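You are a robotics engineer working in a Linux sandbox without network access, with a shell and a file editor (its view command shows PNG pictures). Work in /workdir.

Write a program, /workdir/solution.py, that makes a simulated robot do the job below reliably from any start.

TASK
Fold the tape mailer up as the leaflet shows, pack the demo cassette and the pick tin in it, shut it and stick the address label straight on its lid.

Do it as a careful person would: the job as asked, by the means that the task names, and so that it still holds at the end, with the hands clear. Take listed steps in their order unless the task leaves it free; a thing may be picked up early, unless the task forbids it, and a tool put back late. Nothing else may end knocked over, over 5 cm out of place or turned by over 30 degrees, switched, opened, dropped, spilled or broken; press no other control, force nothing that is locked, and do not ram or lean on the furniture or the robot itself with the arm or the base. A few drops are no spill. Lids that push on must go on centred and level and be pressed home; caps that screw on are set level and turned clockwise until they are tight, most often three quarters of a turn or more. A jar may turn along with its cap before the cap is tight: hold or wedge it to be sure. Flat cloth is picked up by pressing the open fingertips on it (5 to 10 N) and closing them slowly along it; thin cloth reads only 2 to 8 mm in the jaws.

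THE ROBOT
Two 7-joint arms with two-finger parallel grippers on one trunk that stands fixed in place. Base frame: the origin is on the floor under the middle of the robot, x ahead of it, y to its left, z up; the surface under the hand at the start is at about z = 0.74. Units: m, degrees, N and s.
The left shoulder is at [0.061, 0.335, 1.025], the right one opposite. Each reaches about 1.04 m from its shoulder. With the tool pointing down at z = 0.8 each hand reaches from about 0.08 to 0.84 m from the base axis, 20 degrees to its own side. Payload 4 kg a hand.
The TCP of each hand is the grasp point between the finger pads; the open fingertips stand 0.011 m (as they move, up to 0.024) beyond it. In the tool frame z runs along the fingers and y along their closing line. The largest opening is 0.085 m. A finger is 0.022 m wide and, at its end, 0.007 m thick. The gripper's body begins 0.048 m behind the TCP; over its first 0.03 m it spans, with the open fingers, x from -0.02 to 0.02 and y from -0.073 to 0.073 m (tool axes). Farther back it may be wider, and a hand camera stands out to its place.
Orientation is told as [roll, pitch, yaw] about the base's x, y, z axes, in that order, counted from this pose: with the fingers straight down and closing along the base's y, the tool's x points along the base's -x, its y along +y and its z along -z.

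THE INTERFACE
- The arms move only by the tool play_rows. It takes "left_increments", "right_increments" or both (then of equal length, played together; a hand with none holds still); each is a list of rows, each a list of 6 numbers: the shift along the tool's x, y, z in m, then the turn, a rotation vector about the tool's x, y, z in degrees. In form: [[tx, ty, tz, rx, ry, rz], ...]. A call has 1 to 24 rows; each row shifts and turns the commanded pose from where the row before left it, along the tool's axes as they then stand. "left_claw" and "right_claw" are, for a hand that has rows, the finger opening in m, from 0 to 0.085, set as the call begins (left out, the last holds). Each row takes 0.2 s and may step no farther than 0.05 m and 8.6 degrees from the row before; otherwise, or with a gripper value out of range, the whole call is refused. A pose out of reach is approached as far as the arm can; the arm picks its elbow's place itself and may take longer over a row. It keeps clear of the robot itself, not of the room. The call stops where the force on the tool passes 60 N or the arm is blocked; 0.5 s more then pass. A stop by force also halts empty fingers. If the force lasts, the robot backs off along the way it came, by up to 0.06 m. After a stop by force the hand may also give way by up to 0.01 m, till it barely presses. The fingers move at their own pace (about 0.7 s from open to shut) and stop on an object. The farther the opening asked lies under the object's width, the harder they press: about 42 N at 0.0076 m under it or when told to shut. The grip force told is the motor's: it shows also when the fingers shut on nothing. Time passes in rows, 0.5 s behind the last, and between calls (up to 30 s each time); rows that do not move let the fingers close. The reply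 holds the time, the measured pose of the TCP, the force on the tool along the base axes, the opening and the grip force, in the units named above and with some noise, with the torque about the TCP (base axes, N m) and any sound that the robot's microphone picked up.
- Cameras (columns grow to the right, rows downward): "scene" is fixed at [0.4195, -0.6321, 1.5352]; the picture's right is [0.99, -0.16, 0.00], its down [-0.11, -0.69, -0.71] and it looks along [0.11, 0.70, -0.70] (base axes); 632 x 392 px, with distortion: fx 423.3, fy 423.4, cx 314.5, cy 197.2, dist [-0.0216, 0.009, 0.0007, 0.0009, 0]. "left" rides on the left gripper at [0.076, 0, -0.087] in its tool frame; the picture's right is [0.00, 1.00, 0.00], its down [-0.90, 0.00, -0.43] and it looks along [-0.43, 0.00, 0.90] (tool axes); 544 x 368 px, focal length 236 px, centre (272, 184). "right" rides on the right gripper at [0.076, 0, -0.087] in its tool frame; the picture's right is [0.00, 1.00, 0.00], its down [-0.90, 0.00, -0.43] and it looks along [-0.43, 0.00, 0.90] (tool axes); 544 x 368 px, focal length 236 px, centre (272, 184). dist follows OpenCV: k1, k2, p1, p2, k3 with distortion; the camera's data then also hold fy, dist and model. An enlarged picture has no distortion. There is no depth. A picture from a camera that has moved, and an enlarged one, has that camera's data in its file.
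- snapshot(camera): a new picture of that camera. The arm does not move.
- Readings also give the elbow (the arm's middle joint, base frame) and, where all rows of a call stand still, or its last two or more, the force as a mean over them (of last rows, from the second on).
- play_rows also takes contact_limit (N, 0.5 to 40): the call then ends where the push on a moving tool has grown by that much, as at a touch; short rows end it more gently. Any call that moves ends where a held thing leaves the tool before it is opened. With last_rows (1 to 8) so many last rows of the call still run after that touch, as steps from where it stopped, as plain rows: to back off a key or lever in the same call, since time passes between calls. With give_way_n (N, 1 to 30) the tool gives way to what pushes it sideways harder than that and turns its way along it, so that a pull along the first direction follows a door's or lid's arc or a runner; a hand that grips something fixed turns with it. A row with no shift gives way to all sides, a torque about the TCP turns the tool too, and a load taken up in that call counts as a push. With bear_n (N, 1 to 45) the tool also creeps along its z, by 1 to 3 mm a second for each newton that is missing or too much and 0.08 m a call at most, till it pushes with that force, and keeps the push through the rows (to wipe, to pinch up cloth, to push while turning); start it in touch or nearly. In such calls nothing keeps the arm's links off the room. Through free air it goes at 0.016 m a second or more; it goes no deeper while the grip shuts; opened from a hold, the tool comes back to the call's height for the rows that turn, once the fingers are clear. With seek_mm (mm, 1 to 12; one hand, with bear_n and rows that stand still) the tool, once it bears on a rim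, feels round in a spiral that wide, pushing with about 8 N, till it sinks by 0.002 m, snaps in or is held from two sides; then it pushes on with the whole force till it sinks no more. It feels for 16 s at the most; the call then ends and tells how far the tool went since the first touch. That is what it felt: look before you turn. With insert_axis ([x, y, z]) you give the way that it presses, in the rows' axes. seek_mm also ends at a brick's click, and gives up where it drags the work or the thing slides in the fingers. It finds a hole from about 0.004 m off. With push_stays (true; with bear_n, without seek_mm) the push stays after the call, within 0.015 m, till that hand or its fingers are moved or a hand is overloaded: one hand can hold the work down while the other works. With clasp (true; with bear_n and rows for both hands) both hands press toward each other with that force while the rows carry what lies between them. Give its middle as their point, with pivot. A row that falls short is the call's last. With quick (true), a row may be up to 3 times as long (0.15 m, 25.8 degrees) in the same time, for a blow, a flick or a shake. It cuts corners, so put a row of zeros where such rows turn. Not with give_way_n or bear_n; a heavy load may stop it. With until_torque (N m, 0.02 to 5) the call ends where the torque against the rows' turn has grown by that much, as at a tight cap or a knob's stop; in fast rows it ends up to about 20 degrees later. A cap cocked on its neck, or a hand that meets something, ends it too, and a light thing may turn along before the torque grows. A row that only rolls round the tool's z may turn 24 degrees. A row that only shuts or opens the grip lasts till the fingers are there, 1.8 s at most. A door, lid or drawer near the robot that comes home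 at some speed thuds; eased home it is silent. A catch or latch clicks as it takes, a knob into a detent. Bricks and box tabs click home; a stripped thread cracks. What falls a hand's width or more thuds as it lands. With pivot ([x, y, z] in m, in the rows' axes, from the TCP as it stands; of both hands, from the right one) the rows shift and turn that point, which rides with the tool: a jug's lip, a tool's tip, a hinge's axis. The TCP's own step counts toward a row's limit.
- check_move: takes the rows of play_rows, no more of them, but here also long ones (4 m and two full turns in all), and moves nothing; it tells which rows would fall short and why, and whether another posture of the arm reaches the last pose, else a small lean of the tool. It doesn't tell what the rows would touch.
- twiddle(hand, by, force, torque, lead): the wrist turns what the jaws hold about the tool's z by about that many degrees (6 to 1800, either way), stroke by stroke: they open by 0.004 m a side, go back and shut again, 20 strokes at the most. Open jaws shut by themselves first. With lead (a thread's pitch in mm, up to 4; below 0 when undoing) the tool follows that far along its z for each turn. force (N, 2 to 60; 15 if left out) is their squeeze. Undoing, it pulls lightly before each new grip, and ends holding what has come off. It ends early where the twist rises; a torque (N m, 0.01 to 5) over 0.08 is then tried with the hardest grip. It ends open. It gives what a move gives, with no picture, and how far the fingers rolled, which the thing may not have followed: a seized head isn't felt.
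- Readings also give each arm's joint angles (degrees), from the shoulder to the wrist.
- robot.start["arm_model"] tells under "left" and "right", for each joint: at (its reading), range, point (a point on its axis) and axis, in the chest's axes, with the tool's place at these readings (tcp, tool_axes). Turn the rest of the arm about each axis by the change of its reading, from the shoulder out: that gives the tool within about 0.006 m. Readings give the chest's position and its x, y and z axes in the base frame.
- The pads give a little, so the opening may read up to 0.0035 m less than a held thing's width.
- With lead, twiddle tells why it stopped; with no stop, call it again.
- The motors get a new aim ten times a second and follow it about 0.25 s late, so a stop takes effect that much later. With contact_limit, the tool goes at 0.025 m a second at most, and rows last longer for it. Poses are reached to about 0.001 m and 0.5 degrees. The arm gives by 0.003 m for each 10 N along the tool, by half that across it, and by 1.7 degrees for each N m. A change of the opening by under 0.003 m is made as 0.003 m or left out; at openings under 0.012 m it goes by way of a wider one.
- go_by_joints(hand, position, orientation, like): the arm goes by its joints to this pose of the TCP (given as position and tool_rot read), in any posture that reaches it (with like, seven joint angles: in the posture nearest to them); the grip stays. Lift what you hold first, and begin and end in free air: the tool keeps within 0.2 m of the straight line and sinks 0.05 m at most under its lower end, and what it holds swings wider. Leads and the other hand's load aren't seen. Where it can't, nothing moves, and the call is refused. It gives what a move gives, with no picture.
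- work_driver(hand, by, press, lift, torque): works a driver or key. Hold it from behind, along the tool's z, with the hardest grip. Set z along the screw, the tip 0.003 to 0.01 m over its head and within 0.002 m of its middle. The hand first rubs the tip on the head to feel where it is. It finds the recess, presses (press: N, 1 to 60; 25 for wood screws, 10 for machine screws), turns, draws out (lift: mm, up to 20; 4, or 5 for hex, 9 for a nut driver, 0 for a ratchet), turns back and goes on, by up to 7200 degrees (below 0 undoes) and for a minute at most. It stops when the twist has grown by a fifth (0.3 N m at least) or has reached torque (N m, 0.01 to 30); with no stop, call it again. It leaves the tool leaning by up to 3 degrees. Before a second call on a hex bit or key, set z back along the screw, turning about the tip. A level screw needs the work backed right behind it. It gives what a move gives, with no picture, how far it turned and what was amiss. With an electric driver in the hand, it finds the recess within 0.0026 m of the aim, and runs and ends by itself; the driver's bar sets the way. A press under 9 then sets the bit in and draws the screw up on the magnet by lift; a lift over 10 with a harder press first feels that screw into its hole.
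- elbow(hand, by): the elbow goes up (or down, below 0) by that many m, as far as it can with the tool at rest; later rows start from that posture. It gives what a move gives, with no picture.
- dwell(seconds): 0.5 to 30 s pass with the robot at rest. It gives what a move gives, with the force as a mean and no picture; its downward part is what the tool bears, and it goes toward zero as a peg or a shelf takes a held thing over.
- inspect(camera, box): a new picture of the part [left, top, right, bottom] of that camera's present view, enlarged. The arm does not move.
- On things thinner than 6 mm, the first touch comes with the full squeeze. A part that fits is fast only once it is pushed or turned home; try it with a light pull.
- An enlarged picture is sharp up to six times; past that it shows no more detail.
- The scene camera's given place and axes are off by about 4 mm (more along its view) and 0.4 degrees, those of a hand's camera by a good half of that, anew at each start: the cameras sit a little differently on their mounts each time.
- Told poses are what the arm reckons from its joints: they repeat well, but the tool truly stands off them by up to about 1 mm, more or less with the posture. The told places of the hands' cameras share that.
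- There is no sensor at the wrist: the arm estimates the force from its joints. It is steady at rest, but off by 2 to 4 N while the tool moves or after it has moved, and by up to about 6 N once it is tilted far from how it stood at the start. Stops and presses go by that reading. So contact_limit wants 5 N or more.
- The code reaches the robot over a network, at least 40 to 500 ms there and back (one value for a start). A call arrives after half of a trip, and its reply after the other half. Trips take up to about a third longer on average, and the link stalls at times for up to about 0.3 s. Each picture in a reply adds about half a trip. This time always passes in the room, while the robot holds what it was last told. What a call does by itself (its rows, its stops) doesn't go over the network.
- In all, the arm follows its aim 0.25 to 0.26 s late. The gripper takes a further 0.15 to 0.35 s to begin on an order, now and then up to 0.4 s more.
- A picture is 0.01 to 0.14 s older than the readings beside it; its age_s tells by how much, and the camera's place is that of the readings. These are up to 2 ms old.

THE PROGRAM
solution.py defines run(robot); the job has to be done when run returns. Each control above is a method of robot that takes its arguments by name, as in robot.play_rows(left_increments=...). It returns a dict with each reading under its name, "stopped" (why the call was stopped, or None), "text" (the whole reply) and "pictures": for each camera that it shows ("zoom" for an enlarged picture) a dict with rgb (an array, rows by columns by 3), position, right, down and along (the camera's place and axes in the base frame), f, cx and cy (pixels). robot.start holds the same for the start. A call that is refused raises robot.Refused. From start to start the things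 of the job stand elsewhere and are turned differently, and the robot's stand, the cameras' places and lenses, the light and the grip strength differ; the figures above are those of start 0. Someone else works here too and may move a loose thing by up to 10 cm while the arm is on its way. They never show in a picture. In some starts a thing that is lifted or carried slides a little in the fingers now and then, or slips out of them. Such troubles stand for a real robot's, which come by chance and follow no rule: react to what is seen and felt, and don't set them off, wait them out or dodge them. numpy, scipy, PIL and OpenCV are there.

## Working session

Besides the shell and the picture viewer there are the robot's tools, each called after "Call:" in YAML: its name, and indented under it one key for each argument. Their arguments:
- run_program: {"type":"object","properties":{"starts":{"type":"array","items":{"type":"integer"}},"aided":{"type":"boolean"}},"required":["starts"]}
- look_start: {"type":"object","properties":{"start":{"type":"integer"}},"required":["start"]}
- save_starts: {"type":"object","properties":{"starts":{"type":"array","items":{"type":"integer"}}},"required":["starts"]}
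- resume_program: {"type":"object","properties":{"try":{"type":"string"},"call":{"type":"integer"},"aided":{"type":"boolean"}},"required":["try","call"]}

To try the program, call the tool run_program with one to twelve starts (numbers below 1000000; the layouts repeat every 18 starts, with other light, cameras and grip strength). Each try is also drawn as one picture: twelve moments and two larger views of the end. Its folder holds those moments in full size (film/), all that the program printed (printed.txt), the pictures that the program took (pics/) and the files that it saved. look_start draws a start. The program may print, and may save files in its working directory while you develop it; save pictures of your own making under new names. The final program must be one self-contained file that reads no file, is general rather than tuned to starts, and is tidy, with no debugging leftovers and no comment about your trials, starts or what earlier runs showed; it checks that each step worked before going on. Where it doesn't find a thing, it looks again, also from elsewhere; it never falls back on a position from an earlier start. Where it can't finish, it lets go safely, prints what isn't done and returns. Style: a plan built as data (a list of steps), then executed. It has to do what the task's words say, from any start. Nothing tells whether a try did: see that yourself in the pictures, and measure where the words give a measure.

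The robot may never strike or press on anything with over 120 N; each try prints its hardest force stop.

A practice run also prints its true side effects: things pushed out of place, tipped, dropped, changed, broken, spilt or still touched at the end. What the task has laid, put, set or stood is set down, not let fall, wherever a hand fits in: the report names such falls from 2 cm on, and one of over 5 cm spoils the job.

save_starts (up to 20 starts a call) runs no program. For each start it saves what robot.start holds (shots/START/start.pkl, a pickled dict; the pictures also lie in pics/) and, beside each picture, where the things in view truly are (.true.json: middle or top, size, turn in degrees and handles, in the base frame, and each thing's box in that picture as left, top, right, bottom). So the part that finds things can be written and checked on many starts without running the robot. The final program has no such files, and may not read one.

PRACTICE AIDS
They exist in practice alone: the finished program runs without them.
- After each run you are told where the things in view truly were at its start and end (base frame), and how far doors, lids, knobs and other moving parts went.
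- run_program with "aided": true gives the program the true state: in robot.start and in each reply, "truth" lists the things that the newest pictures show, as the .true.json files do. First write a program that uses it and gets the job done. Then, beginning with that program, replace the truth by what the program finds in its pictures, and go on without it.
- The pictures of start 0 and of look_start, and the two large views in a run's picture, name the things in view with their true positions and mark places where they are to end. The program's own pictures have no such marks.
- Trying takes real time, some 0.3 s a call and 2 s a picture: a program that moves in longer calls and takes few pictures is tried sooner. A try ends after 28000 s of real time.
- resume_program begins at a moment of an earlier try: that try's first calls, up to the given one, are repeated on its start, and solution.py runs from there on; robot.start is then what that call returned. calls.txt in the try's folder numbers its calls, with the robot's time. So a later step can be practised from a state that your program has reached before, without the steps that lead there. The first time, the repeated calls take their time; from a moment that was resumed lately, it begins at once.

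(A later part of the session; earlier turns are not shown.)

Call:
run_program:
  starts: [38,41,44,49]
  aided: true

```text
start 38: the program ran to its end; ended at 257 s after 149 calls; force stops 0; side effects: none; picture: runs/076_start38/film.png
truly, at the start (base frame, m): tape mailer middle [0.472, 0.202, 0.742], turned -119.0 degrees; demo cassette middle [0.554, 0.484, 0.786], turned -57.0 degrees; tape mailer inside top [0.475, 0.2, 0.743], turned -119.0 degrees; pick tin middle [0.496, 0.445, 0.76], turned -57.0 degrees; address label middle [0.497, -0.214, 0.816], turned -98.0 degrees; tape mailer right inner wall middle [0.388, 0.052, 0.742], turned to -0.0 degrees (shut 90.0, open 0.0); tape mailer right wall top middle [0.403, 0.078, 0.742], turned to -0.0 degrees (shut 90.0, open 0.0); order board middle [0.529, 0.467, 0.752], turned -57.0 degrees; tape mailer right outer wall middle [0.418, 0.105, 0.742], turned to -0.0 degrees (shut 90.0, open 0.0); tape mailer right back ear middle [0.488, 0.077, 0.742], turned to -0.0 degrees (shut 90.0, open 0.0); tape mailer right front ear middle [0.357, 0.15, 0.742], turned to 0.0 degrees (shut 90.0, open 0.0); red synthesizer lead middle [0.696, 0.615, 0.75]; tape mailer right lid wing middle [0.559, 0.048, 0.742], turned to 0.0 degrees (shut 90.0, open 0.0); tape mailer left inner wall middle [0.555, 0.352, 0.741], turned to -0.0 degrees (shut 90.0, open 0.0); yellow synthesizer lead middle [0.697, 0.673, 0.75]; tape mailer back wall middle [0.539, 0.165, 0.742], turned to -0.0 degrees (shut 90.0, open 0.0)
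truly, at the end (base frame, m): tape mailer middle [0.476, 0.199, 0.742], turned -119.0 degrees; demo cassette middle [0.555, 0.485, 0.786], turned -55.0 degrees; tape mailer inside top [0.479, 0.197, 0.743], turned -119.0 degrees; pick tin middle [0.498, 0.444, 0.76], turned -56.0 degrees; address label middle [0.497, -0.214, 0.816], turned -98.0 degrees; tape mailer left front ear middle [0.471, 0.316, 0.765], turned to -14.7 degrees (shut 90.0, open 0.0); tape mailer right inner wall middle [0.392, 0.049, 0.742], turned to -0.0 degrees (shut 90.0, open 0.0); tape mailer right front ear middle [0.373, 0.141, 0.765], turned to -14.7 degrees (shut 90.0, open 0.0); tape mailer right wall top middle [0.406, 0.075, 0.742], turned to -0.0 degrees (shut 90.0, open 0.0); tape mailer right outer wall middle [0.421, 0.102, 0.742], turned to 0.0 degrees (shut 90.0, open 0.0); tape mailer front wall middle [0.426, 0.226, 0.768], turned to 74.0 degrees (shut 90.0, open 0.0); tape mailer right back ear middle [0.492, 0.074, 0.742], turned to 0.0 degrees (shut 90.0, open 0.0); tape mailer left outer wall middle [0.53, 0.295, 0.742], turned to 0.0 degrees (shut 90.0, open 0.0); tape mailer left wall top middle [0.545, 0.322, 0.742], turned to -0.1 degrees (shut 90.0, open 0.0); tape mailer left inner wall middle [0.56, 0.348, 0.742], turned to 0.0 degrees (shut 90.0, open 0.0); order board middle [0.531, 0.467, 0.752], turned -56.0 degrees
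truly, parts that move: tape mailer right inner wall turns from 90 (shut) to 0 (open) degrees: -0 at the start, -0 to -0 on the way, -0 at the end; tape mailer right wall top turns from 90 (shut) to 0 (open) degrees: -0 at the start, -0 to -0 on the way, -0 at the end; tape mailer right outer wall turns from 90 (shut) to 0 (open) degrees: -0 at the start, -0 to -0 on the way, 0 at the end; tape mailer right back ear turns from 90 (shut) to 0 (open) degrees: -0 at the start, -0 to -0 on the way, 0 at the end; tape mailer right front ear turns from 90 (shut) to 0 (open) degrees: 0 at the start, -32.1 to 0 on the way, -14.7 at the end; tape mailer right lid wing turns from 90 (shut) to 0 (open) degrees: 0 at the start, 0 to 0 on the way, -0 at the end; tape mailer left inner wall turns from 90 (shut) to 0 (open) degrees: -0 at the start, -0 to -0 on the way, 0 at the end; tape mailer back wall turns from 90 (shut) to 0 (open) degrees: -0 at the start, -0 to 0.4 on the way, 0.1 at the end
lift the front wall: the edge of the card did not come up
Gave up (it did not work in 3 attempts). Not done: stand the front wall up; lift the back wall; stand the back wall up; turn the left ears in; roll the left side over its ears; turn the right ears in; roll the right side over its ears; pack the cassette; pack the pick tin; turn the left wing in; turn the right wing in; bend the tuck flap; shut the lid; stick the label on

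start 41: the program ran to its end; ended at 270 s after 158 calls; force stops 0; side effects: none; picture: runs/076_start41/film.png
truly, at the start (base frame, m): tape mailer middle [0.489, 0.198, 0.741], turned -128.0 degrees; demo cassette middle [0.524, 0.427, 0.786], turned -116.0 degrees; tape mailer inside top [0.492, 0.196, 0.743], turned -128.0 degrees; pick tin middle [0.461, 0.457, 0.76], turned -116.0 degrees; address label middle [0.522, -0.27, 0.816], turned -59.0 degrees; tape mailer right inner wall middle [0.383, 0.063, 0.741], turned to -0.0 degrees (shut 90.0, open 0.0); tape mailer right wall top middle [0.401, 0.087, 0.741], turned to -0.0 degrees (shut 90.0, open 0.0); tape mailer right outer wall middle [0.42, 0.111, 0.741], turned to -0.0 degrees (shut 90.0, open 0.0); order board middle [0.497, 0.44, 0.751], turned -116.0 degrees; tape mailer right back ear middle [0.485, 0.072, 0.741], turned to 0.0 degrees (shut 90.0, open 0.0); tape mailer right front ear middle [0.368, 0.165, 0.741], turned to -0.0 degrees (shut 90.0, open 0.0); tape mailer left front ear middle [0.493, 0.324, 0.741], turned to -0.0 degrees (shut 90.0, open 0.0); tape mailer right lid wing middle [0.551, 0.032, 0.741], turned to 0.0 degrees (shut 90.0, open 0.0); tape mailer left inner wall middle [0.596, 0.333, 0.741], turned to -0.0 degrees (shut 90.0, open 0.0); tape mailer left wall top middle [0.577, 0.31, 0.741], turned to -0.0 degrees (shut 90.0, open 0.0); tape mailer left outer wall middle [0.558, 0.285, 0.741], turned to -0.0 degrees (shut 90.0, open 0.0)
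truly, at the end (base frame, m): tape mailer middle [0.494, 0.189, 0.742], turned -130.0 degrees; demo cassette middle [0.524, 0.427, 0.786], turned -116.0 degrees; tape mailer inside top [0.497, 0.187, 0.743], turned -130.0 degrees; pick tin middle [0.461, 0.457, 0.76], turned -116.0 degrees; address label middle [0.522, -0.27, 0.816], turned -59.0 degrees; tape mailer right inner wall middle [0.383, 0.058, 0.742], turned to -0.0 degrees (shut 90.0, open 0.0); tape mailer right wall top middle [0.403, 0.081, 0.742], turned to -0.0 degrees (shut 90.0, open 0.0); tape mailer left front ear middle [0.511, 0.306, 0.765], turned to -16.5 degrees (shut 90.0, open 0.0); tape mailer right outer wall middle [0.422, 0.104, 0.742], turned to 0.1 degrees (shut 90.0, open 0.0); tape mailer right front ear middle [0.382, 0.153, 0.765], turned to -16.5 degrees (shut 90.0, open 0.0); tape mailer front wall middle [0.451, 0.226, 0.768], turned to 74.1 degrees (shut 90.0, open 0.0); tape mailer right back ear middle [0.486, 0.064, 0.742], turned to 0.0 degrees (shut 90.0, open 0.0); order board middle [0.497, 0.44, 0.751], turned -116.0 degrees; tape mailer right lid wing middle [0.551, 0.021, 0.742], turned to 0.0 degrees (shut 90.0, open 0.0); tape mailer left outer wall middle [0.566, 0.274, 0.742], turned to 0.1 degrees (shut 90.0, open 0.0); tape mailer back wall middle [0.553, 0.14, 0.742], turned to 0.1 degrees (shut 90.0, open 0.0)
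truly, parts that move: tape mailer right inner wall turns from 90 (shut) to 0 (open) degrees: -0 at the start, -0 to -0 on the way, -0 at the end; tape mailer right wall top turns from 90 (shut) to 0 (open) degrees: -0 at the start, -0 to -0 on the way, -0 at the end; tape mailer right outer wall turns from 90 (shut) to 0 (open) degrees: -0 at the start, -0 to 0.9 on the way, 0.1 at the end; tape mailer right back ear turns from 90 (shut) to 0 (open) degrees: 0 at the start, 0 to 0 on the way, 0 at the end; tape mailer right front ear turns from 90 (shut) to 0 (open) degrees: -0 at the start, -34.8 to -0 on the way, -16.5 at the end; tape mailer left front ear turns from 90 (shut) to 0 (open) degrees: -0 at the start, -34.8 to 0.1 on the way, -16.5 at the end; tape mailer right lid wing turns from 90 (shut) to 0 (open) degrees: 0 at the start, 0 to 0 on the way, 0 at the end; tape mailer left inner wall turns from 90 (shut) to 0 (open) degrees: -0 at the start, -0 to -0 on the way, 0 at the end
lift the front wall: the edge of the card did not come up
lift the front wall: the edge of the card did not come up
Gave up (it did not work in 3 attempts). Not done: stand the front wall up; lift the back wall; stand the back wall up; turn the left ears in; roll the left side over its ears; turn the right ears in; roll the right side over its ears; pack the cassette; pack the pick tin; turn the left wing in; turn the right wing in; bend the tuck flap; shut the lid; stick the label on

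start 44: the program ran to its end; ended at 183 s after 118 calls; force stops 0; side effects: none; picture: runs/076_start44/film.png
truly, at the start (base frame, m): tape mailer middle [0.634, -0.029, 0.741], turned -89.0 degrees; demo cassette middle [0.735, 0.334, 0.786], turned 46.0 degrees; tape mailer inside top [0.638, -0.029, 0.743], turned -89.0 degrees; pick tin middle [0.785, 0.284, 0.76], turned 46.0 degrees; address label middle [0.589, -0.359, 0.816], turned -82.0 degrees; tape mailer right front ear middle [0.561, -0.131, 0.741], turned to -0.0 degrees (shut 90.0, open 0.0); tape mailer right inner wall middle [0.637, -0.201, 0.741], turned to -0.0 degrees (shut 90.0, open 0.0); label feeder middle [0.644, -0.351, 0.777], turned -82.0 degrees; tape mailer right wall top middle [0.636, -0.171, 0.741], turned to -0.0 degrees (shut 90.0, open 0.0); tape mailer right outer wall middle [0.636, -0.14, 0.741], turned to -0.0 degrees (shut 90.0, open 0.0); tape mailer left inner wall middle [0.632, 0.143, 0.741], turned to -0.0 degrees (shut 90.0, open 0.0); tape mailer left front ear middle [0.558, 0.071, 0.741], turned to -0.0 degrees (shut 90.0, open 0.0); tape mailer left wall top middle [0.632, 0.113, 0.741], turned to -0.0 degrees (shut 90.0, open 0.0); tape mailer front wall middle [0.558, -0.03, 0.741], turned to 0.0 degrees (shut 90.0, open 0.0); tape mailer left outer wall middle [0.633, 0.082, 0.741], turned to -0.0 degrees (shut 90.0, open 0.0); tape mailer right back ear middle [0.711, -0.129, 0.741], turned to 0.0 degrees (shut 90.0, open 0.0)
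truly, at the end (base frame, m): tape mailer middle [0.636, -0.028, 0.742], turned -88.0 degrees; demo cassette middle [0.735, 0.334, 0.786], turned 46.0 degrees; tape mailer inside top [0.64, -0.028, 0.743], turned -88.0 degrees; pick tin middle [0.785, 0.284, 0.76], turned 46.0 degrees; address label middle [0.589, -0.359, 0.816], turned -82.0 degrees; tape mailer left front ear middle [0.572, 0.07, 0.765], turned to -12.8 degrees (shut 90.0, open 0.0); tape mailer right front ear middle [0.578, -0.131, 0.765], turned to -12.8 degrees (shut 90.0, open 0.0); tape mailer left inner wall middle [0.63, 0.144, 0.742], turned to -0.0 degrees (shut 90.0, open 0.0); tape mailer left wall top middle [0.631, 0.114, 0.742], turned to -0.0 degrees (shut 90.0, open 0.0); tape mailer right inner wall middle [0.641, -0.2, 0.742], turned to -0.0 degrees (shut 90.0, open 0.0); tape mailer right wall top middle [0.64, -0.17, 0.742], turned to -0.0 degrees (shut 90.0, open 0.0); tape mailer left outer wall middle [0.632, 0.083, 0.742], turned to 0.1 degrees (shut 90.0, open 0.0); tape mailer right outer wall middle [0.639, -0.139, 0.742], turned to 0.0 degrees (shut 90.0, open 0.0); tape mailer front wall middle [0.579, -0.03, 0.768], turned to 74.1 degrees (shut 90.0, open 0.0); label feeder middle [0.644, -0.351, 0.777], turned -82.0 degrees; tape mailer left back ear middle [0.707, 0.076, 0.742], turned to 0.0 degrees (shut 90.0, open 0.0)
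truly, parts that move: tape mailer right front ear turns from 90 (shut) to 0 (open) degrees: -0 at the start, -27.9 to -0 on the way, -12.8 at the end; tape mailer right inner wall turns from 90 (shut) to 0 (open) degrees: -0 at the start, -0 to -0 on the way, -0 at the end; tape mailer right wall top turns from 90 (shut) to 0 (open) degrees: -0 at the start, -0 to -0 on the way, -0 at the end; tape mailer right outer wall turns from 90 (shut) to 0 (open) degrees: -0 at the start, -0 to -0 on the way, 0 at the end; tape mailer left inner wall turns from 90 (shut) to 0 (open) degrees: -0 at the start, -0 to -0 on the way, -0 at the end; tape mailer left front ear turns from 90 (shut) to 0 (open) degrees: -0 at the start, -27.9 to 0.1 on the way, -12.8 at the end; tape mailer left wall top turns from 90 (shut) to 0 (open) degrees: -0 at the start, -0 to -0 on the way, -0 at the end; tape mailer front wall turns from 90 (shut) to 0 (open) degrees: 0 at the start, 0 to 146.8 on the way, 74.1 at the end
Gave up (it did not work in 3 attempts). Not done: stand the front wall up; lift the back wall; stand the back wall up; turn the left ears in; roll the left side over its ears; turn the right ears in; roll the right side over its ears; pack the cassette; pack the pick tin; turn the left wing in; turn the right wing in; bend the tuck flap; shut the lid; stick the label on

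start 49: the program ran to its end; ended at 526 s after 352 calls; force stops 0; side effects: none; picture: runs/076_start49/film.png
truly, at the start (base frame, m): tape mailer middle [0.628, -0.043, 0.741], turned -22.0 degrees; demo cassette middle [0.564, 0.286, 0.786], turned -143.0 degrees; tape mailer inside top [0.629, -0.039, 0.743], turned -22.0 degrees; pick tin middle [0.522, 0.342, 0.76], turned -143.0 degrees; address label middle [0.56, -0.225, 0.816], turned -106.0 degrees; label feeder middle [0.613, -0.24, 0.777], turned -106.0 degrees; tape mailer left front ear middle [0.506, -0.075, 0.741], turned to -0.0 degrees (shut 90.0, open 0.0); tape mailer front wall middle [0.599, -0.113, 0.741], turned to 0.0 degrees (shut 90.0, open 0.0); tape mailer left outer wall middle [0.525, -0.001, 0.741], turned to -0.0 degrees (shut 90.0, open 0.0); tape mailer right front ear middle [0.693, -0.15, 0.741], turned to -0.0 degrees (shut 90.0, open 0.0); tape mailer left wall top middle [0.496, 0.01, 0.741], turned to -0.0 degrees (shut 90.0, open 0.0); tape mailer left inner wall middle [0.468, 0.021, 0.741], turned to -0.0 degrees (shut 90.0, open 0.0); order board middle [0.546, 0.31, 0.751], turned -143.0 degrees; tape mailer right outer wall middle [0.731, -0.084, 0.741], turned to -0.0 degrees (shut 90.0, open 0.0); tape mailer left back ear middle [0.562, 0.064, 0.741], turned to 0.0 degrees (shut 90.0, open 0.0); tape mailer back wall middle [0.656, 0.028, 0.741], turned to -0.0 degrees (shut 90.0, open 0.0)
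truly, at the end (base frame, m): tape mailer middle [0.505, 0.058, 0.741], turned 78.0 degrees; demo cassette middle [0.564, 0.286, 0.786], turned -143.0 degrees; tape mailer inside top [0.502, 0.059, 0.743], turned 78.0 degrees; pick tin middle [0.522, 0.342, 0.76], turned -143.0 degrees; address label middle [0.56, -0.225, 0.816], turned -106.0 degrees; tape mailer right lid wing middle [0.45, 0.164, 0.84], turned to 1.3 degrees (shut 90.0, open 0.0); tape mailer left lid wing middle [0.41, -0.015, 0.84], turned to 0.2 degrees (shut 90.0, open 0.0); tape mailer tuck flap middle [0.421, 0.077, 0.909], turned to 24.8 degrees (shut 90.0, open 0.0); tape mailer right inner wall middle [0.531, 0.174, 0.79], turned to 67.7 degrees (shut 90.0, open 0.0); tape mailer lid middle [0.43, 0.075, 0.84], turned to 0.2 degrees (shut 90.0, open 0.0); tape mailer right back ear middle [0.488, 0.147, 0.772], turned to 80.3 degrees (shut 90.0, open 0.0); tape mailer left back ear middle [0.428, -0.028, 0.766], turned to -1.9 degrees (shut 90.0, open 0.0); tape mailer right wall top middle [0.534, 0.19, 0.767], turned to 40.8 degrees (shut 90.0, open 0.0); tape mailer right outer wall middle [0.529, 0.164, 0.753], turned to 24.1 degrees (shut 90.0, open 0.0); tape mailer right front ear middle [0.554, 0.133, 0.77], turned to 80.9 degrees (shut 90.0, open 0.0); tape mailer left inner wall middle [0.469, -0.11, 0.742], turned to 0.3 degrees (shut 90.0, open 0.0)
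truly, parts that move: tape mailer left front ear turns from 90 (shut) to 0 (open) degrees: -0 at the start, -26.2 to -0 on the way, -10.7 at the end; tape mailer front wall turns from 90 (shut) to 0 (open) degrees: 0 at the start, 0 to 145.7 on the way, 83.9 at the end; tape mailer left outer wall turns from 90 (shut) to 0 (open) degrees: -0 at the start, -0 to 2.9 on the way, 0.5 at the end; tape mailer right front ear turns from 90 (shut) to 0 (open) degrees: -0 at the start, -26.2 to 143.3 on the way, 80.9 at the end; tape mailer left wall top turns from 90 (shut) to 0 (open) degrees: -0 at the start, -0 to 0.4 on the way, 0.4 at the end; tape mailer left inner wall turns from 90 (shut) to 0 (open) degrees: -0 at the start, -0 to 0.8 on the way, 0.3 at the end; tape mailer right outer wall turns from 90 (shut) to 0 (open) degrees: -0 at the start, -0.1 to 92.8 on the way, 24.1 at the end; tape mailer left back ear turns from 90 (shut) to 0 (open) degrees: 0 at the start, -15.4 to 0.2 on the way, -1.9 at the end
lift the back wall: the right jaws read 0.0 mm
turn the right ears in: the left jaws read 2.7 mm
turn the right ears in: the left jaws read 2.7 mm
turn the right ears in: the left jaws read 2.7 mm
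Gave up (it did not work in 3 attempts). Not done: turn the right ears in; roll the right side over its ears; pack the cassette; pack the pick tin; turn the left wing in; turn the right wing in; bend the tuck flap; shut the lid; stick the label on
```

```bash
/workdir/dev/S
```

```text
== 076_start38
0@0 find-tin 0.57  [-0.2 -0.2 -0.9] 0.0 find-cassette 0.70  [-4.8 -0.6 -0.9] 0.4 find-label 0.71  [0.8 -0.1 -0.4] -0.4 | edge 303.0 table 740.1
1@15 COST0.6 | PRINT lift the front wall: the edge of the card did not come up <front=-1/0> COST0.6 <front=17/17> <front=40/39>
2@95 COST1.2 <front=74/74> COST1.1 <front=74/75> COST1.1 <front=74/74> | PRINT Gave up (it did not work in 3 attempts). Not done: stand the front wall up; lift the back wall; stand th | END call 149 real 524
== 076_start41
0@0 find-tin 0.53  [-1.3 -1.9 0.1] 0.2 find-cassette 0.70  [-6.7 -0.7 0.1] 0.2 find-label 0.64  [-0.3 1.1 0.6] 0.2 | edge 303.0 table 740.2
1@15 COST0.6 | PRINT lift the front wall: the edge of the card did not come up <front=-1/0> | PRINT lift the front wall: the edge of the card did not come up <front=3/3> <front=38/38>
2@104 <front=75/74> <front=76/75> <front=75/74> | PRINT Gave up (it did not work in 3 attempts). Not done: stand the front wall up; lift the back wall; stand th | END call 158 real 534
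== 076_start44
0@0 find-tin 0.19  [7. 1.6 -0.2] -3.0 find-cassette 0.61  [4.6 -2.2 -0.4] -0.8 find-label 0.72  [-1.7 0.7 -0.4] 0.2 | edge 447.0 table 739.8
1@15 <front=12/12> <front=40/39>
2@64 <front=74/74> <front=73/73> <front=74/74> | PRINT Gave up (it did not work in 3 attempts). Not done: stand the front wall up; lift the back wall; stand th | END call 118 real 364
== 076_start49
0@0 find-tin 0.41  [-3.8 -3.5 1.2] 0.5 find-cassette 0.56  [-6. -1.6 1.1] 0.5 find-label 0.80  [-1.2 -0.1 1.1] -0.2 | edge 399.0 table 741.3
1@15 COST1.2 <front=37/38>
2@42 COST0.7 <front=77/77> <front=74/74> <front=81/80>
3@96 >[688, 36, 98] <front=85> <front=86> <front=86> | PRINT lift the back wall: the right jaws read 0.0 mm <front=86 back=-1 lid=1 tuck=15> <front=85 back=35 lid=-1/1 tuck=24/22>
4@180 <front=85 back=81 lid=1/1 tuck=25/25>
5@195 >[520, -12, 66] <front=85 back=80> <front=85 back=78> COST1.6 <front=85 back=81 LfrontE=81/81 LbackE=82/80>
6@234 >[508, 60, 114] <front=85 back=79> left-tool left-tool <front=81 back=81 Louter=89/90>
7@311 >[496, 96, 74] <q0.69 front=80 back=79 Louter=89/51> | PRINT turn the right ears in: the left jaws read 2.7 mm <q0.68 front=76 back=76/76 LbackE=81/77 RfrontE=-12/-11> >[496, 96, 74] | PRINT turn the right ears in: the left jaws read 2.7 mm <front=83 back=75 Louter=92/25 RfrontE=-10/-11> >[496, 96, 74] | PRINT turn the right ears in: the left jaws read 2.7 mm <front=83 back=75 Louter=92/24 RfrontE=-10/-11> | PRINT Gave up (it did not work in 3 attempts). Not done: turn the right ears in; roll the right side over its  | END call 352 real 1044
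```

```bash
cd /workdir; ls; ls src dev; wc -l src/*.py
```

```text
dev
geo.py
pics
runs
shots
solution.py
src
start0
dev:
L
S
blank_ortho.npy
c1.py
c2.py
c3.py
c4.py
c5.py
col.py
e1.py
e10.py
e11.py
e12.py
e13.py
e14.py
e15.py
e16.py
e17.py
e18.py
e19.py
e2.py
e20.py
e21.py
e22.py
e23.py
e24.py
e25.py
e26.py
e27.py
e28.py
e29.py
e3.py
e30.py
e31.py
e32.py
e33.py
e34.py
e35.py
e36.py
e37.py
e38.py
e39.py
e4.py
e40.py
e41.py
e42.py
e43.py
e44.py
e45.py
e46.py
e47.py
e48.py
e5.py
e6.py
e7.py
e8.py
e9.py
fake.py
feas.py
hd.py
last.sh
last2.sh
mk.sh
mont.py
ortho.py
st.py
st2.py
st3.py
st4.py
xlib.py

src:
all.py
data.py
dbg.py
e_survey.py
ed.py
mk.sh
p1_base.py
p2_vision.py
p3_arms.py
p4_room.py
p5_motions.py
p6_job.py
sim.py
t1.py
t10.py
t2.py
t3.py
t4.py
t5.py
t6.py
t7.py
t8.py
t9.py
x1.py
  1660 src/all.py
    15 src/data.py
   109 src/dbg.py
    16 src/e_survey.py
     8 src/ed.py
   264 src/p1_base.py
   247 src/p2_vision.py
   212 src/p3_arms.py
   111 src/p4_room.py
   419 src/p5_motions.py
   407 src/p6_job.py
   116 src/sim.py
    21 src/t1.py
    16 src/t10.py
    24 src/t2.py
    10 src/t3.py
    11 src/t4.py
    20 src/t5.py
    15 src/t6.py
    10 src/t7.py
     7 src/t8.py
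    12 src/t9.py
    18 src/x1.py
  3748 total
```

```bash
cd /workdir/src; cat p1_base.py
```

```text
"""Fold the tape mailer, pack it, shut it and stick the label on.

Lengths are in mm and angles in degrees. The mailer's frame lies on the table under the middle of
its base, with y toward the lid. Every motion is written in that frame (or in the frame of the thing
that is picked up), rehearsed to find a spot on the table where it is in reach and clear of
everything, played, and then checked with the hands' cameras. The plan is the list PLAN at the end.
"""
import contextlib
import itertools
import re
from collections import namedtuple
from functools import lru_cache, partial

import cv2
import numpy as np
from scipy import ndimage, optimize, sparse, spatial
from scipy.spatial.transform import Rotation

X, Y, Z = np.eye(3)
SIDE = {'left': 1, 'right': -1}
OTHER = {'left': 'right', 'right': 'left'}
SHOULDER = {hand: np.array([61.0, 335.0 * s, 1025.0]) for hand, s in SIDE.items()}
WRIST = 309.0                    # from the TCP back to the middle of the wrist
REACH = (265.0, 730.0)           # from the shoulder to the middle of the wrist
TWIST = 150.0                    # of the camera, from the line shoulder to hand
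TABLE_HEIGHT = 740.0             # nominal; measured at the start


class Failed(Exception):
    """A step did not do what it should."""


# ------------------------------------------------------------------------------------- geometry

def cos(angle):
    return np.cos(np.radians(angle))


def sin(angle):
    return np.sin(np.radians(angle))


def wrap(angle):
    return (angle + 180) % 360 - 180


def unit(vector):
    return np.asarray(vector, float) / np.linalg.norm(vector)


def turn(axis, angle):
    return Rotation.from_rotvec(unit(axis) * np.radians(angle)).as_matrix()


def heading(vector):
    return np.degrees(np.arctan2(vector[..., 1], vector[..., 0]))


def level(angle):
    return np.array([cos(angle), sin(angle), 0.0])


def lean(x=0, y=0):
    """The way up an arm that leans by these angles toward x and toward y."""
    return unit([np.tan(np.radians(x)), np.tan(np.radians(y)), 1])


def tilted(toward, angle):
    return unit(toward) * sin(angle) + Z * cos(angle)


def rectangle(length, width):
    return np.array([(1, 1), (-1, 1), (-1, -1), (1, -1)]) * (length / 2, width / 2)


def along_outline(corners, spacing):
    """Points along a closed polygon, and the direction of the side that each lies on."""
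    points, directions = [], []
    for a, b in zip(corners, np.roll(corners, -1, axis=0)):
        n = max(1, int(np.linalg.norm(b - a) / spacing))
        points += [a + (b - a) * (k + 0.5) / n for k in range(n)]
        directions += [unit(b - a)] * n
    return np.array(points), np.array(directions)


class Pose(namedtuple('Pose', 'at axes')):
    """The TCP's place and the tool's axes (columns)."""

    def shifted(self, by):
        return Pose(self.at + by, self.axes)

    def backed(self, distance, rise=0):
        return self.shifted(Z * rise - self.axes[:, 2] * distance)


class Frame:
    """A level frame in the base frame."""

    def __init__(self, x, y, z, yaw):
        self.origin, self.yaw = np.array([x, y, z], float), float(yaw)
        self.axes = np.column_stack([level(yaw), level(yaw + 90), Z])

    def points(self, local):
        return np.asarray(local) @ self.axes.T + self.origin

    def pose(self, local):
        return Pose(self.points(local.at), self.axes @ local.axes)

    def local(self, pose):
        return Pose((pose.at - self.origin) @ self.axes, self.axes.T @ pose.axes)


BASE = Frame(0, 0, 0, 0)


# ----------------------------------------------------------------------------------------- hand

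TIP_CORNERS = np.array([(8, 6.5, 0), (11, 6.5, -4), (11, 13, -6.5)])


def tip_length(gap):
    """How far the fingertips stand beyond the TCP at this opening."""
    return np.interp(gap, [0, 20, 40, 60, 75, 85], [24, 23.5, 21.8, 18.5, 14.5, 11])


def tip_at(point, up, camera, gap=0, finger=None):
    """The pose that has the middle of the fingertips (or the pad on the side `finger`) at point."""
    z = -unit(up)
    x = unit(camera - z * np.dot(camera, z))
    y = np.cross(z, x)
    at = np.asarray(point, float) - z * tip_length(gap)
    if finger is not None:
        at -= y * np.sign(y @ finger) * gap / 2
    return Pose(at, np.column_stack([x, y, z]))


def tip_on(point, normal, up, camera):
    """The pose that sets the shut fingertips on a surface."""
    x, y, _ = tip_at(point, up, camera).axes.T
    return tip_at(point + normal * (11 * abs(normal @ x) + 6.5 * abs(normal @ y)), up, camera)


def tip_against(point, normal, up, camera, gap=0, finger=None):
    """The pose that puts the shut fingertips, or one finger, against card whose middle is at point."""
    axes = tip_at(point, up, camera).axes
    x, y, z = -normal @ axes
    across = abs(y) if finger is None else max(np.sign(axes[:, 1] @ finger) * y, 0)
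    return tip_at(point + normal * (max(TIP_CORNERS @ [abs(x), across, z]) + CARD / 2), up, camera, gap, finger)


def block(xs, ys, zs):
    return np.array(list(itertools.product(xs, ys, zs)), float)


@lru_cache(None)
def hand_pieces(gap):
    """The hand and wrist as convex pieces, in the tool's axes."""
    tip, pad, knuckle = tip_length(gap), gap / 2, (61 + gap / 7, -64 + gap / 8.5)
    pieces = [block((-20, 20), (-41, 41), (-103, -48)), block((62, 97), (-21, 21), (-116, -84)),
              block((-52, -30), (-20, 20), (-121, -84)), block((30, 77), (-46, 46), (-166, -140)),
              np.array([level(a) * r + Z * z for a in range(0, 360, 45) for r, z in ((38, -95), (46, -140), (46, -340))])]
    for s in (1, -1):
        pieces.append(np.vstack([block((-11, 11), (s * pad, s * (pad + 6.5)), [tip]),
                                 block((-11, 11), (s * pad, s * (pad + 13)), (tip - 7, tip - 40))]))
        pieces.append(np.vstack([block((-13, 13), (s * pad, s * (pad + 13)), [tip - 40]),
                                 block((-20, 20), (s * 10, s * knuckle[0]), (knuckle[1], knuckle[1] - 10))]))
    return pieces


def thinned(points, cell):
    """The first point in each cell."""
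    return points[np.unique(np.round(points / cell) @ (1, 1e3, 1e6), return_index=True)[1]]


@lru_cache(None)
def hand_cloud(gap):
    lines = [np.linspace(a, b, int(np.linalg.norm(b - a) / 6) + 2)
             for piece in hand_pieces(gap) for a, b in itertools.combinations(piece, 2)]
    return thinned(np.vstack(hand_pieces(gap) + lines), 16)


@lru_cache(None)
def hand_tree(gap):
    return spatial.cKDTree(hand_cloud(gap))


def reach_margin(hand, wrists, cameras):
    """How far (mm) the arm is from its limits, for wrist middles and camera directions in the base frame."""
    arm = wrists - SHOULDER[hand]
    length = np.linalg.norm(arm, axis=-1)
    twist = np.abs(wrap(heading(cameras) - heading(arm)))
    return np.minimum(np.minimum(length - REACH[0], REACH[1] - length), 3 * (TWIST - twist))


def ease(hand, pose):
    """The same for a pose in the base frame, with room to lift."""
    return reach_margin(hand, pose.backed(WRIST, 20).at, pose.axes[:, 0])


# --------------------------------------------------------------------------------------- mailer

CARD = 2.5
Panel = namedtuple('Panel', 'parent hinge outward outline')


def mirrored(half):
    return np.array(half + [(-x, y) for x, y in reversed(half)], float)


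def mailer_panels():
    """The blank as it lies flat; a parent comes before the panels that hang on it."""
    panels = {
        'base': Panel(None, None, None, rectangle(167, 98)),
        'front': Panel('base', -49, -Y, mirrored([(80.5, -104.3), (80.5, -49)])),
        'back': Panel('base', 49, Y, mirrored([(80.5, 49), (80.5, 104)])),
        'lid': Panel('back', 104, Y, mirrored([(72.2, 104), (72.2, 198.6)])),
        'tuck': Panel('lid', 198.6, Y, mirrored([(67.5, 198.6), (67.5, 228), (66, 236), (62, 242), (56, 246), (48, 247.6)]))}
    ear = np.array([(80, 52), (121, 52), (125, 56.5), (125, 86), (100, 101), (80, 102)])
    one_side = {
        'front ear': ('front', 80, ear * (1, -1)),
        'back ear': ('back', 80, ear),
        'outer wall': ('base', 83.5, [(83.5, 49), (89, 50.5), (138.6, 50.5), (138.6, -50.5), (89, -50.5), (83.5, -49)]),
        'wall top': ('outer wall', 138.6, [(138.6, 46.5), (145.2, 46.5), (145.2, -46.5), (138.6, -46.5)]),
        'inner wall': ('wall top', 145.2, [(145.2, 46.5), (198, 43.5), (198, -43.5), (145.2, -46.5)]),
        'wing': ('lid', 72.2, [(72.2, 106.5), (86, 111), (92, 115), (118, 147), (118, 176), (72.2, 192)])}
    for hand, s in SIDE.items():
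        for name, (parent, hinge, outline) in one_side.items():
            parent = f'{hand} {parent}' if parent in one_side else parent
            panels[f'{hand} {name}'] = Panel(parent, s * hinge, s * X, np.array(outline) * (s, 1))
    return panels


PANELS = mailer_panels()      # 'left' and 'right' are the robot's, with the lid toward it
HINGES = list(PANELS)[1:]
RIMS = [along_outline(panel.outline, 5) for panel in PANELS.values()]
RIM_PANEL = np.concatenate([[k] * len(points) for k, (points, _) in enumerate(RIMS)])
RIM_POINTS, RIM_WAYS = (np.pad(np.vstack(part), ((0, 0), (0, 1))) for part in zip(*RIMS))


def panel_poses(frame, folds):
    """For each panel, the axes and origin that take its flat outline to where it is at these folds."""
    poses = {'base': (frame.axes, frame.points(Z * CARD / 2))}
    for name in HINGES:
        parent, hinge, out, _ = PANELS[name]
        c, s = cos(folds[name]), sin(folds[name])
        fold = np.eye(3) + np.outer(out * (c - 1) + Z * s, out) + np.outer(Z * (c - 1) - out * s, Z)
        pivot = np.abs(out) * hinge
        axes, origin = poses[parent]
        poses[name] = (axes @ fold, origin + axes @ (pivot - fold @ pivot))
    return [np.array(part) for part in zip(*poses.values())]


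def mailer_rims(frame, folds):
    """Points along the middle of every panel's edge, the edge's direction there and the panel's normal."""
    axes, origins = (part[RIM_PANEL] for part in panel_poses(frame, folds))
    return np.einsum('nij,nj->ni', axes, RIM_POINTS) + origins, np.einsum('nij,nj->ni', axes, RIM_WAYS), axes[:, :, 2]


def mailer_pieces(frame, folds):
    """The corners of each panel, with its thickness."""
    return [np.vstack([panel.outline @ axes[:, :2].T + origin + axes[:, 2] * s * CARD / 2 for s in (1, -1)])
            for panel, axes, origin in zip(PANELS.values(), *panel_poses(frame, folds))]
```

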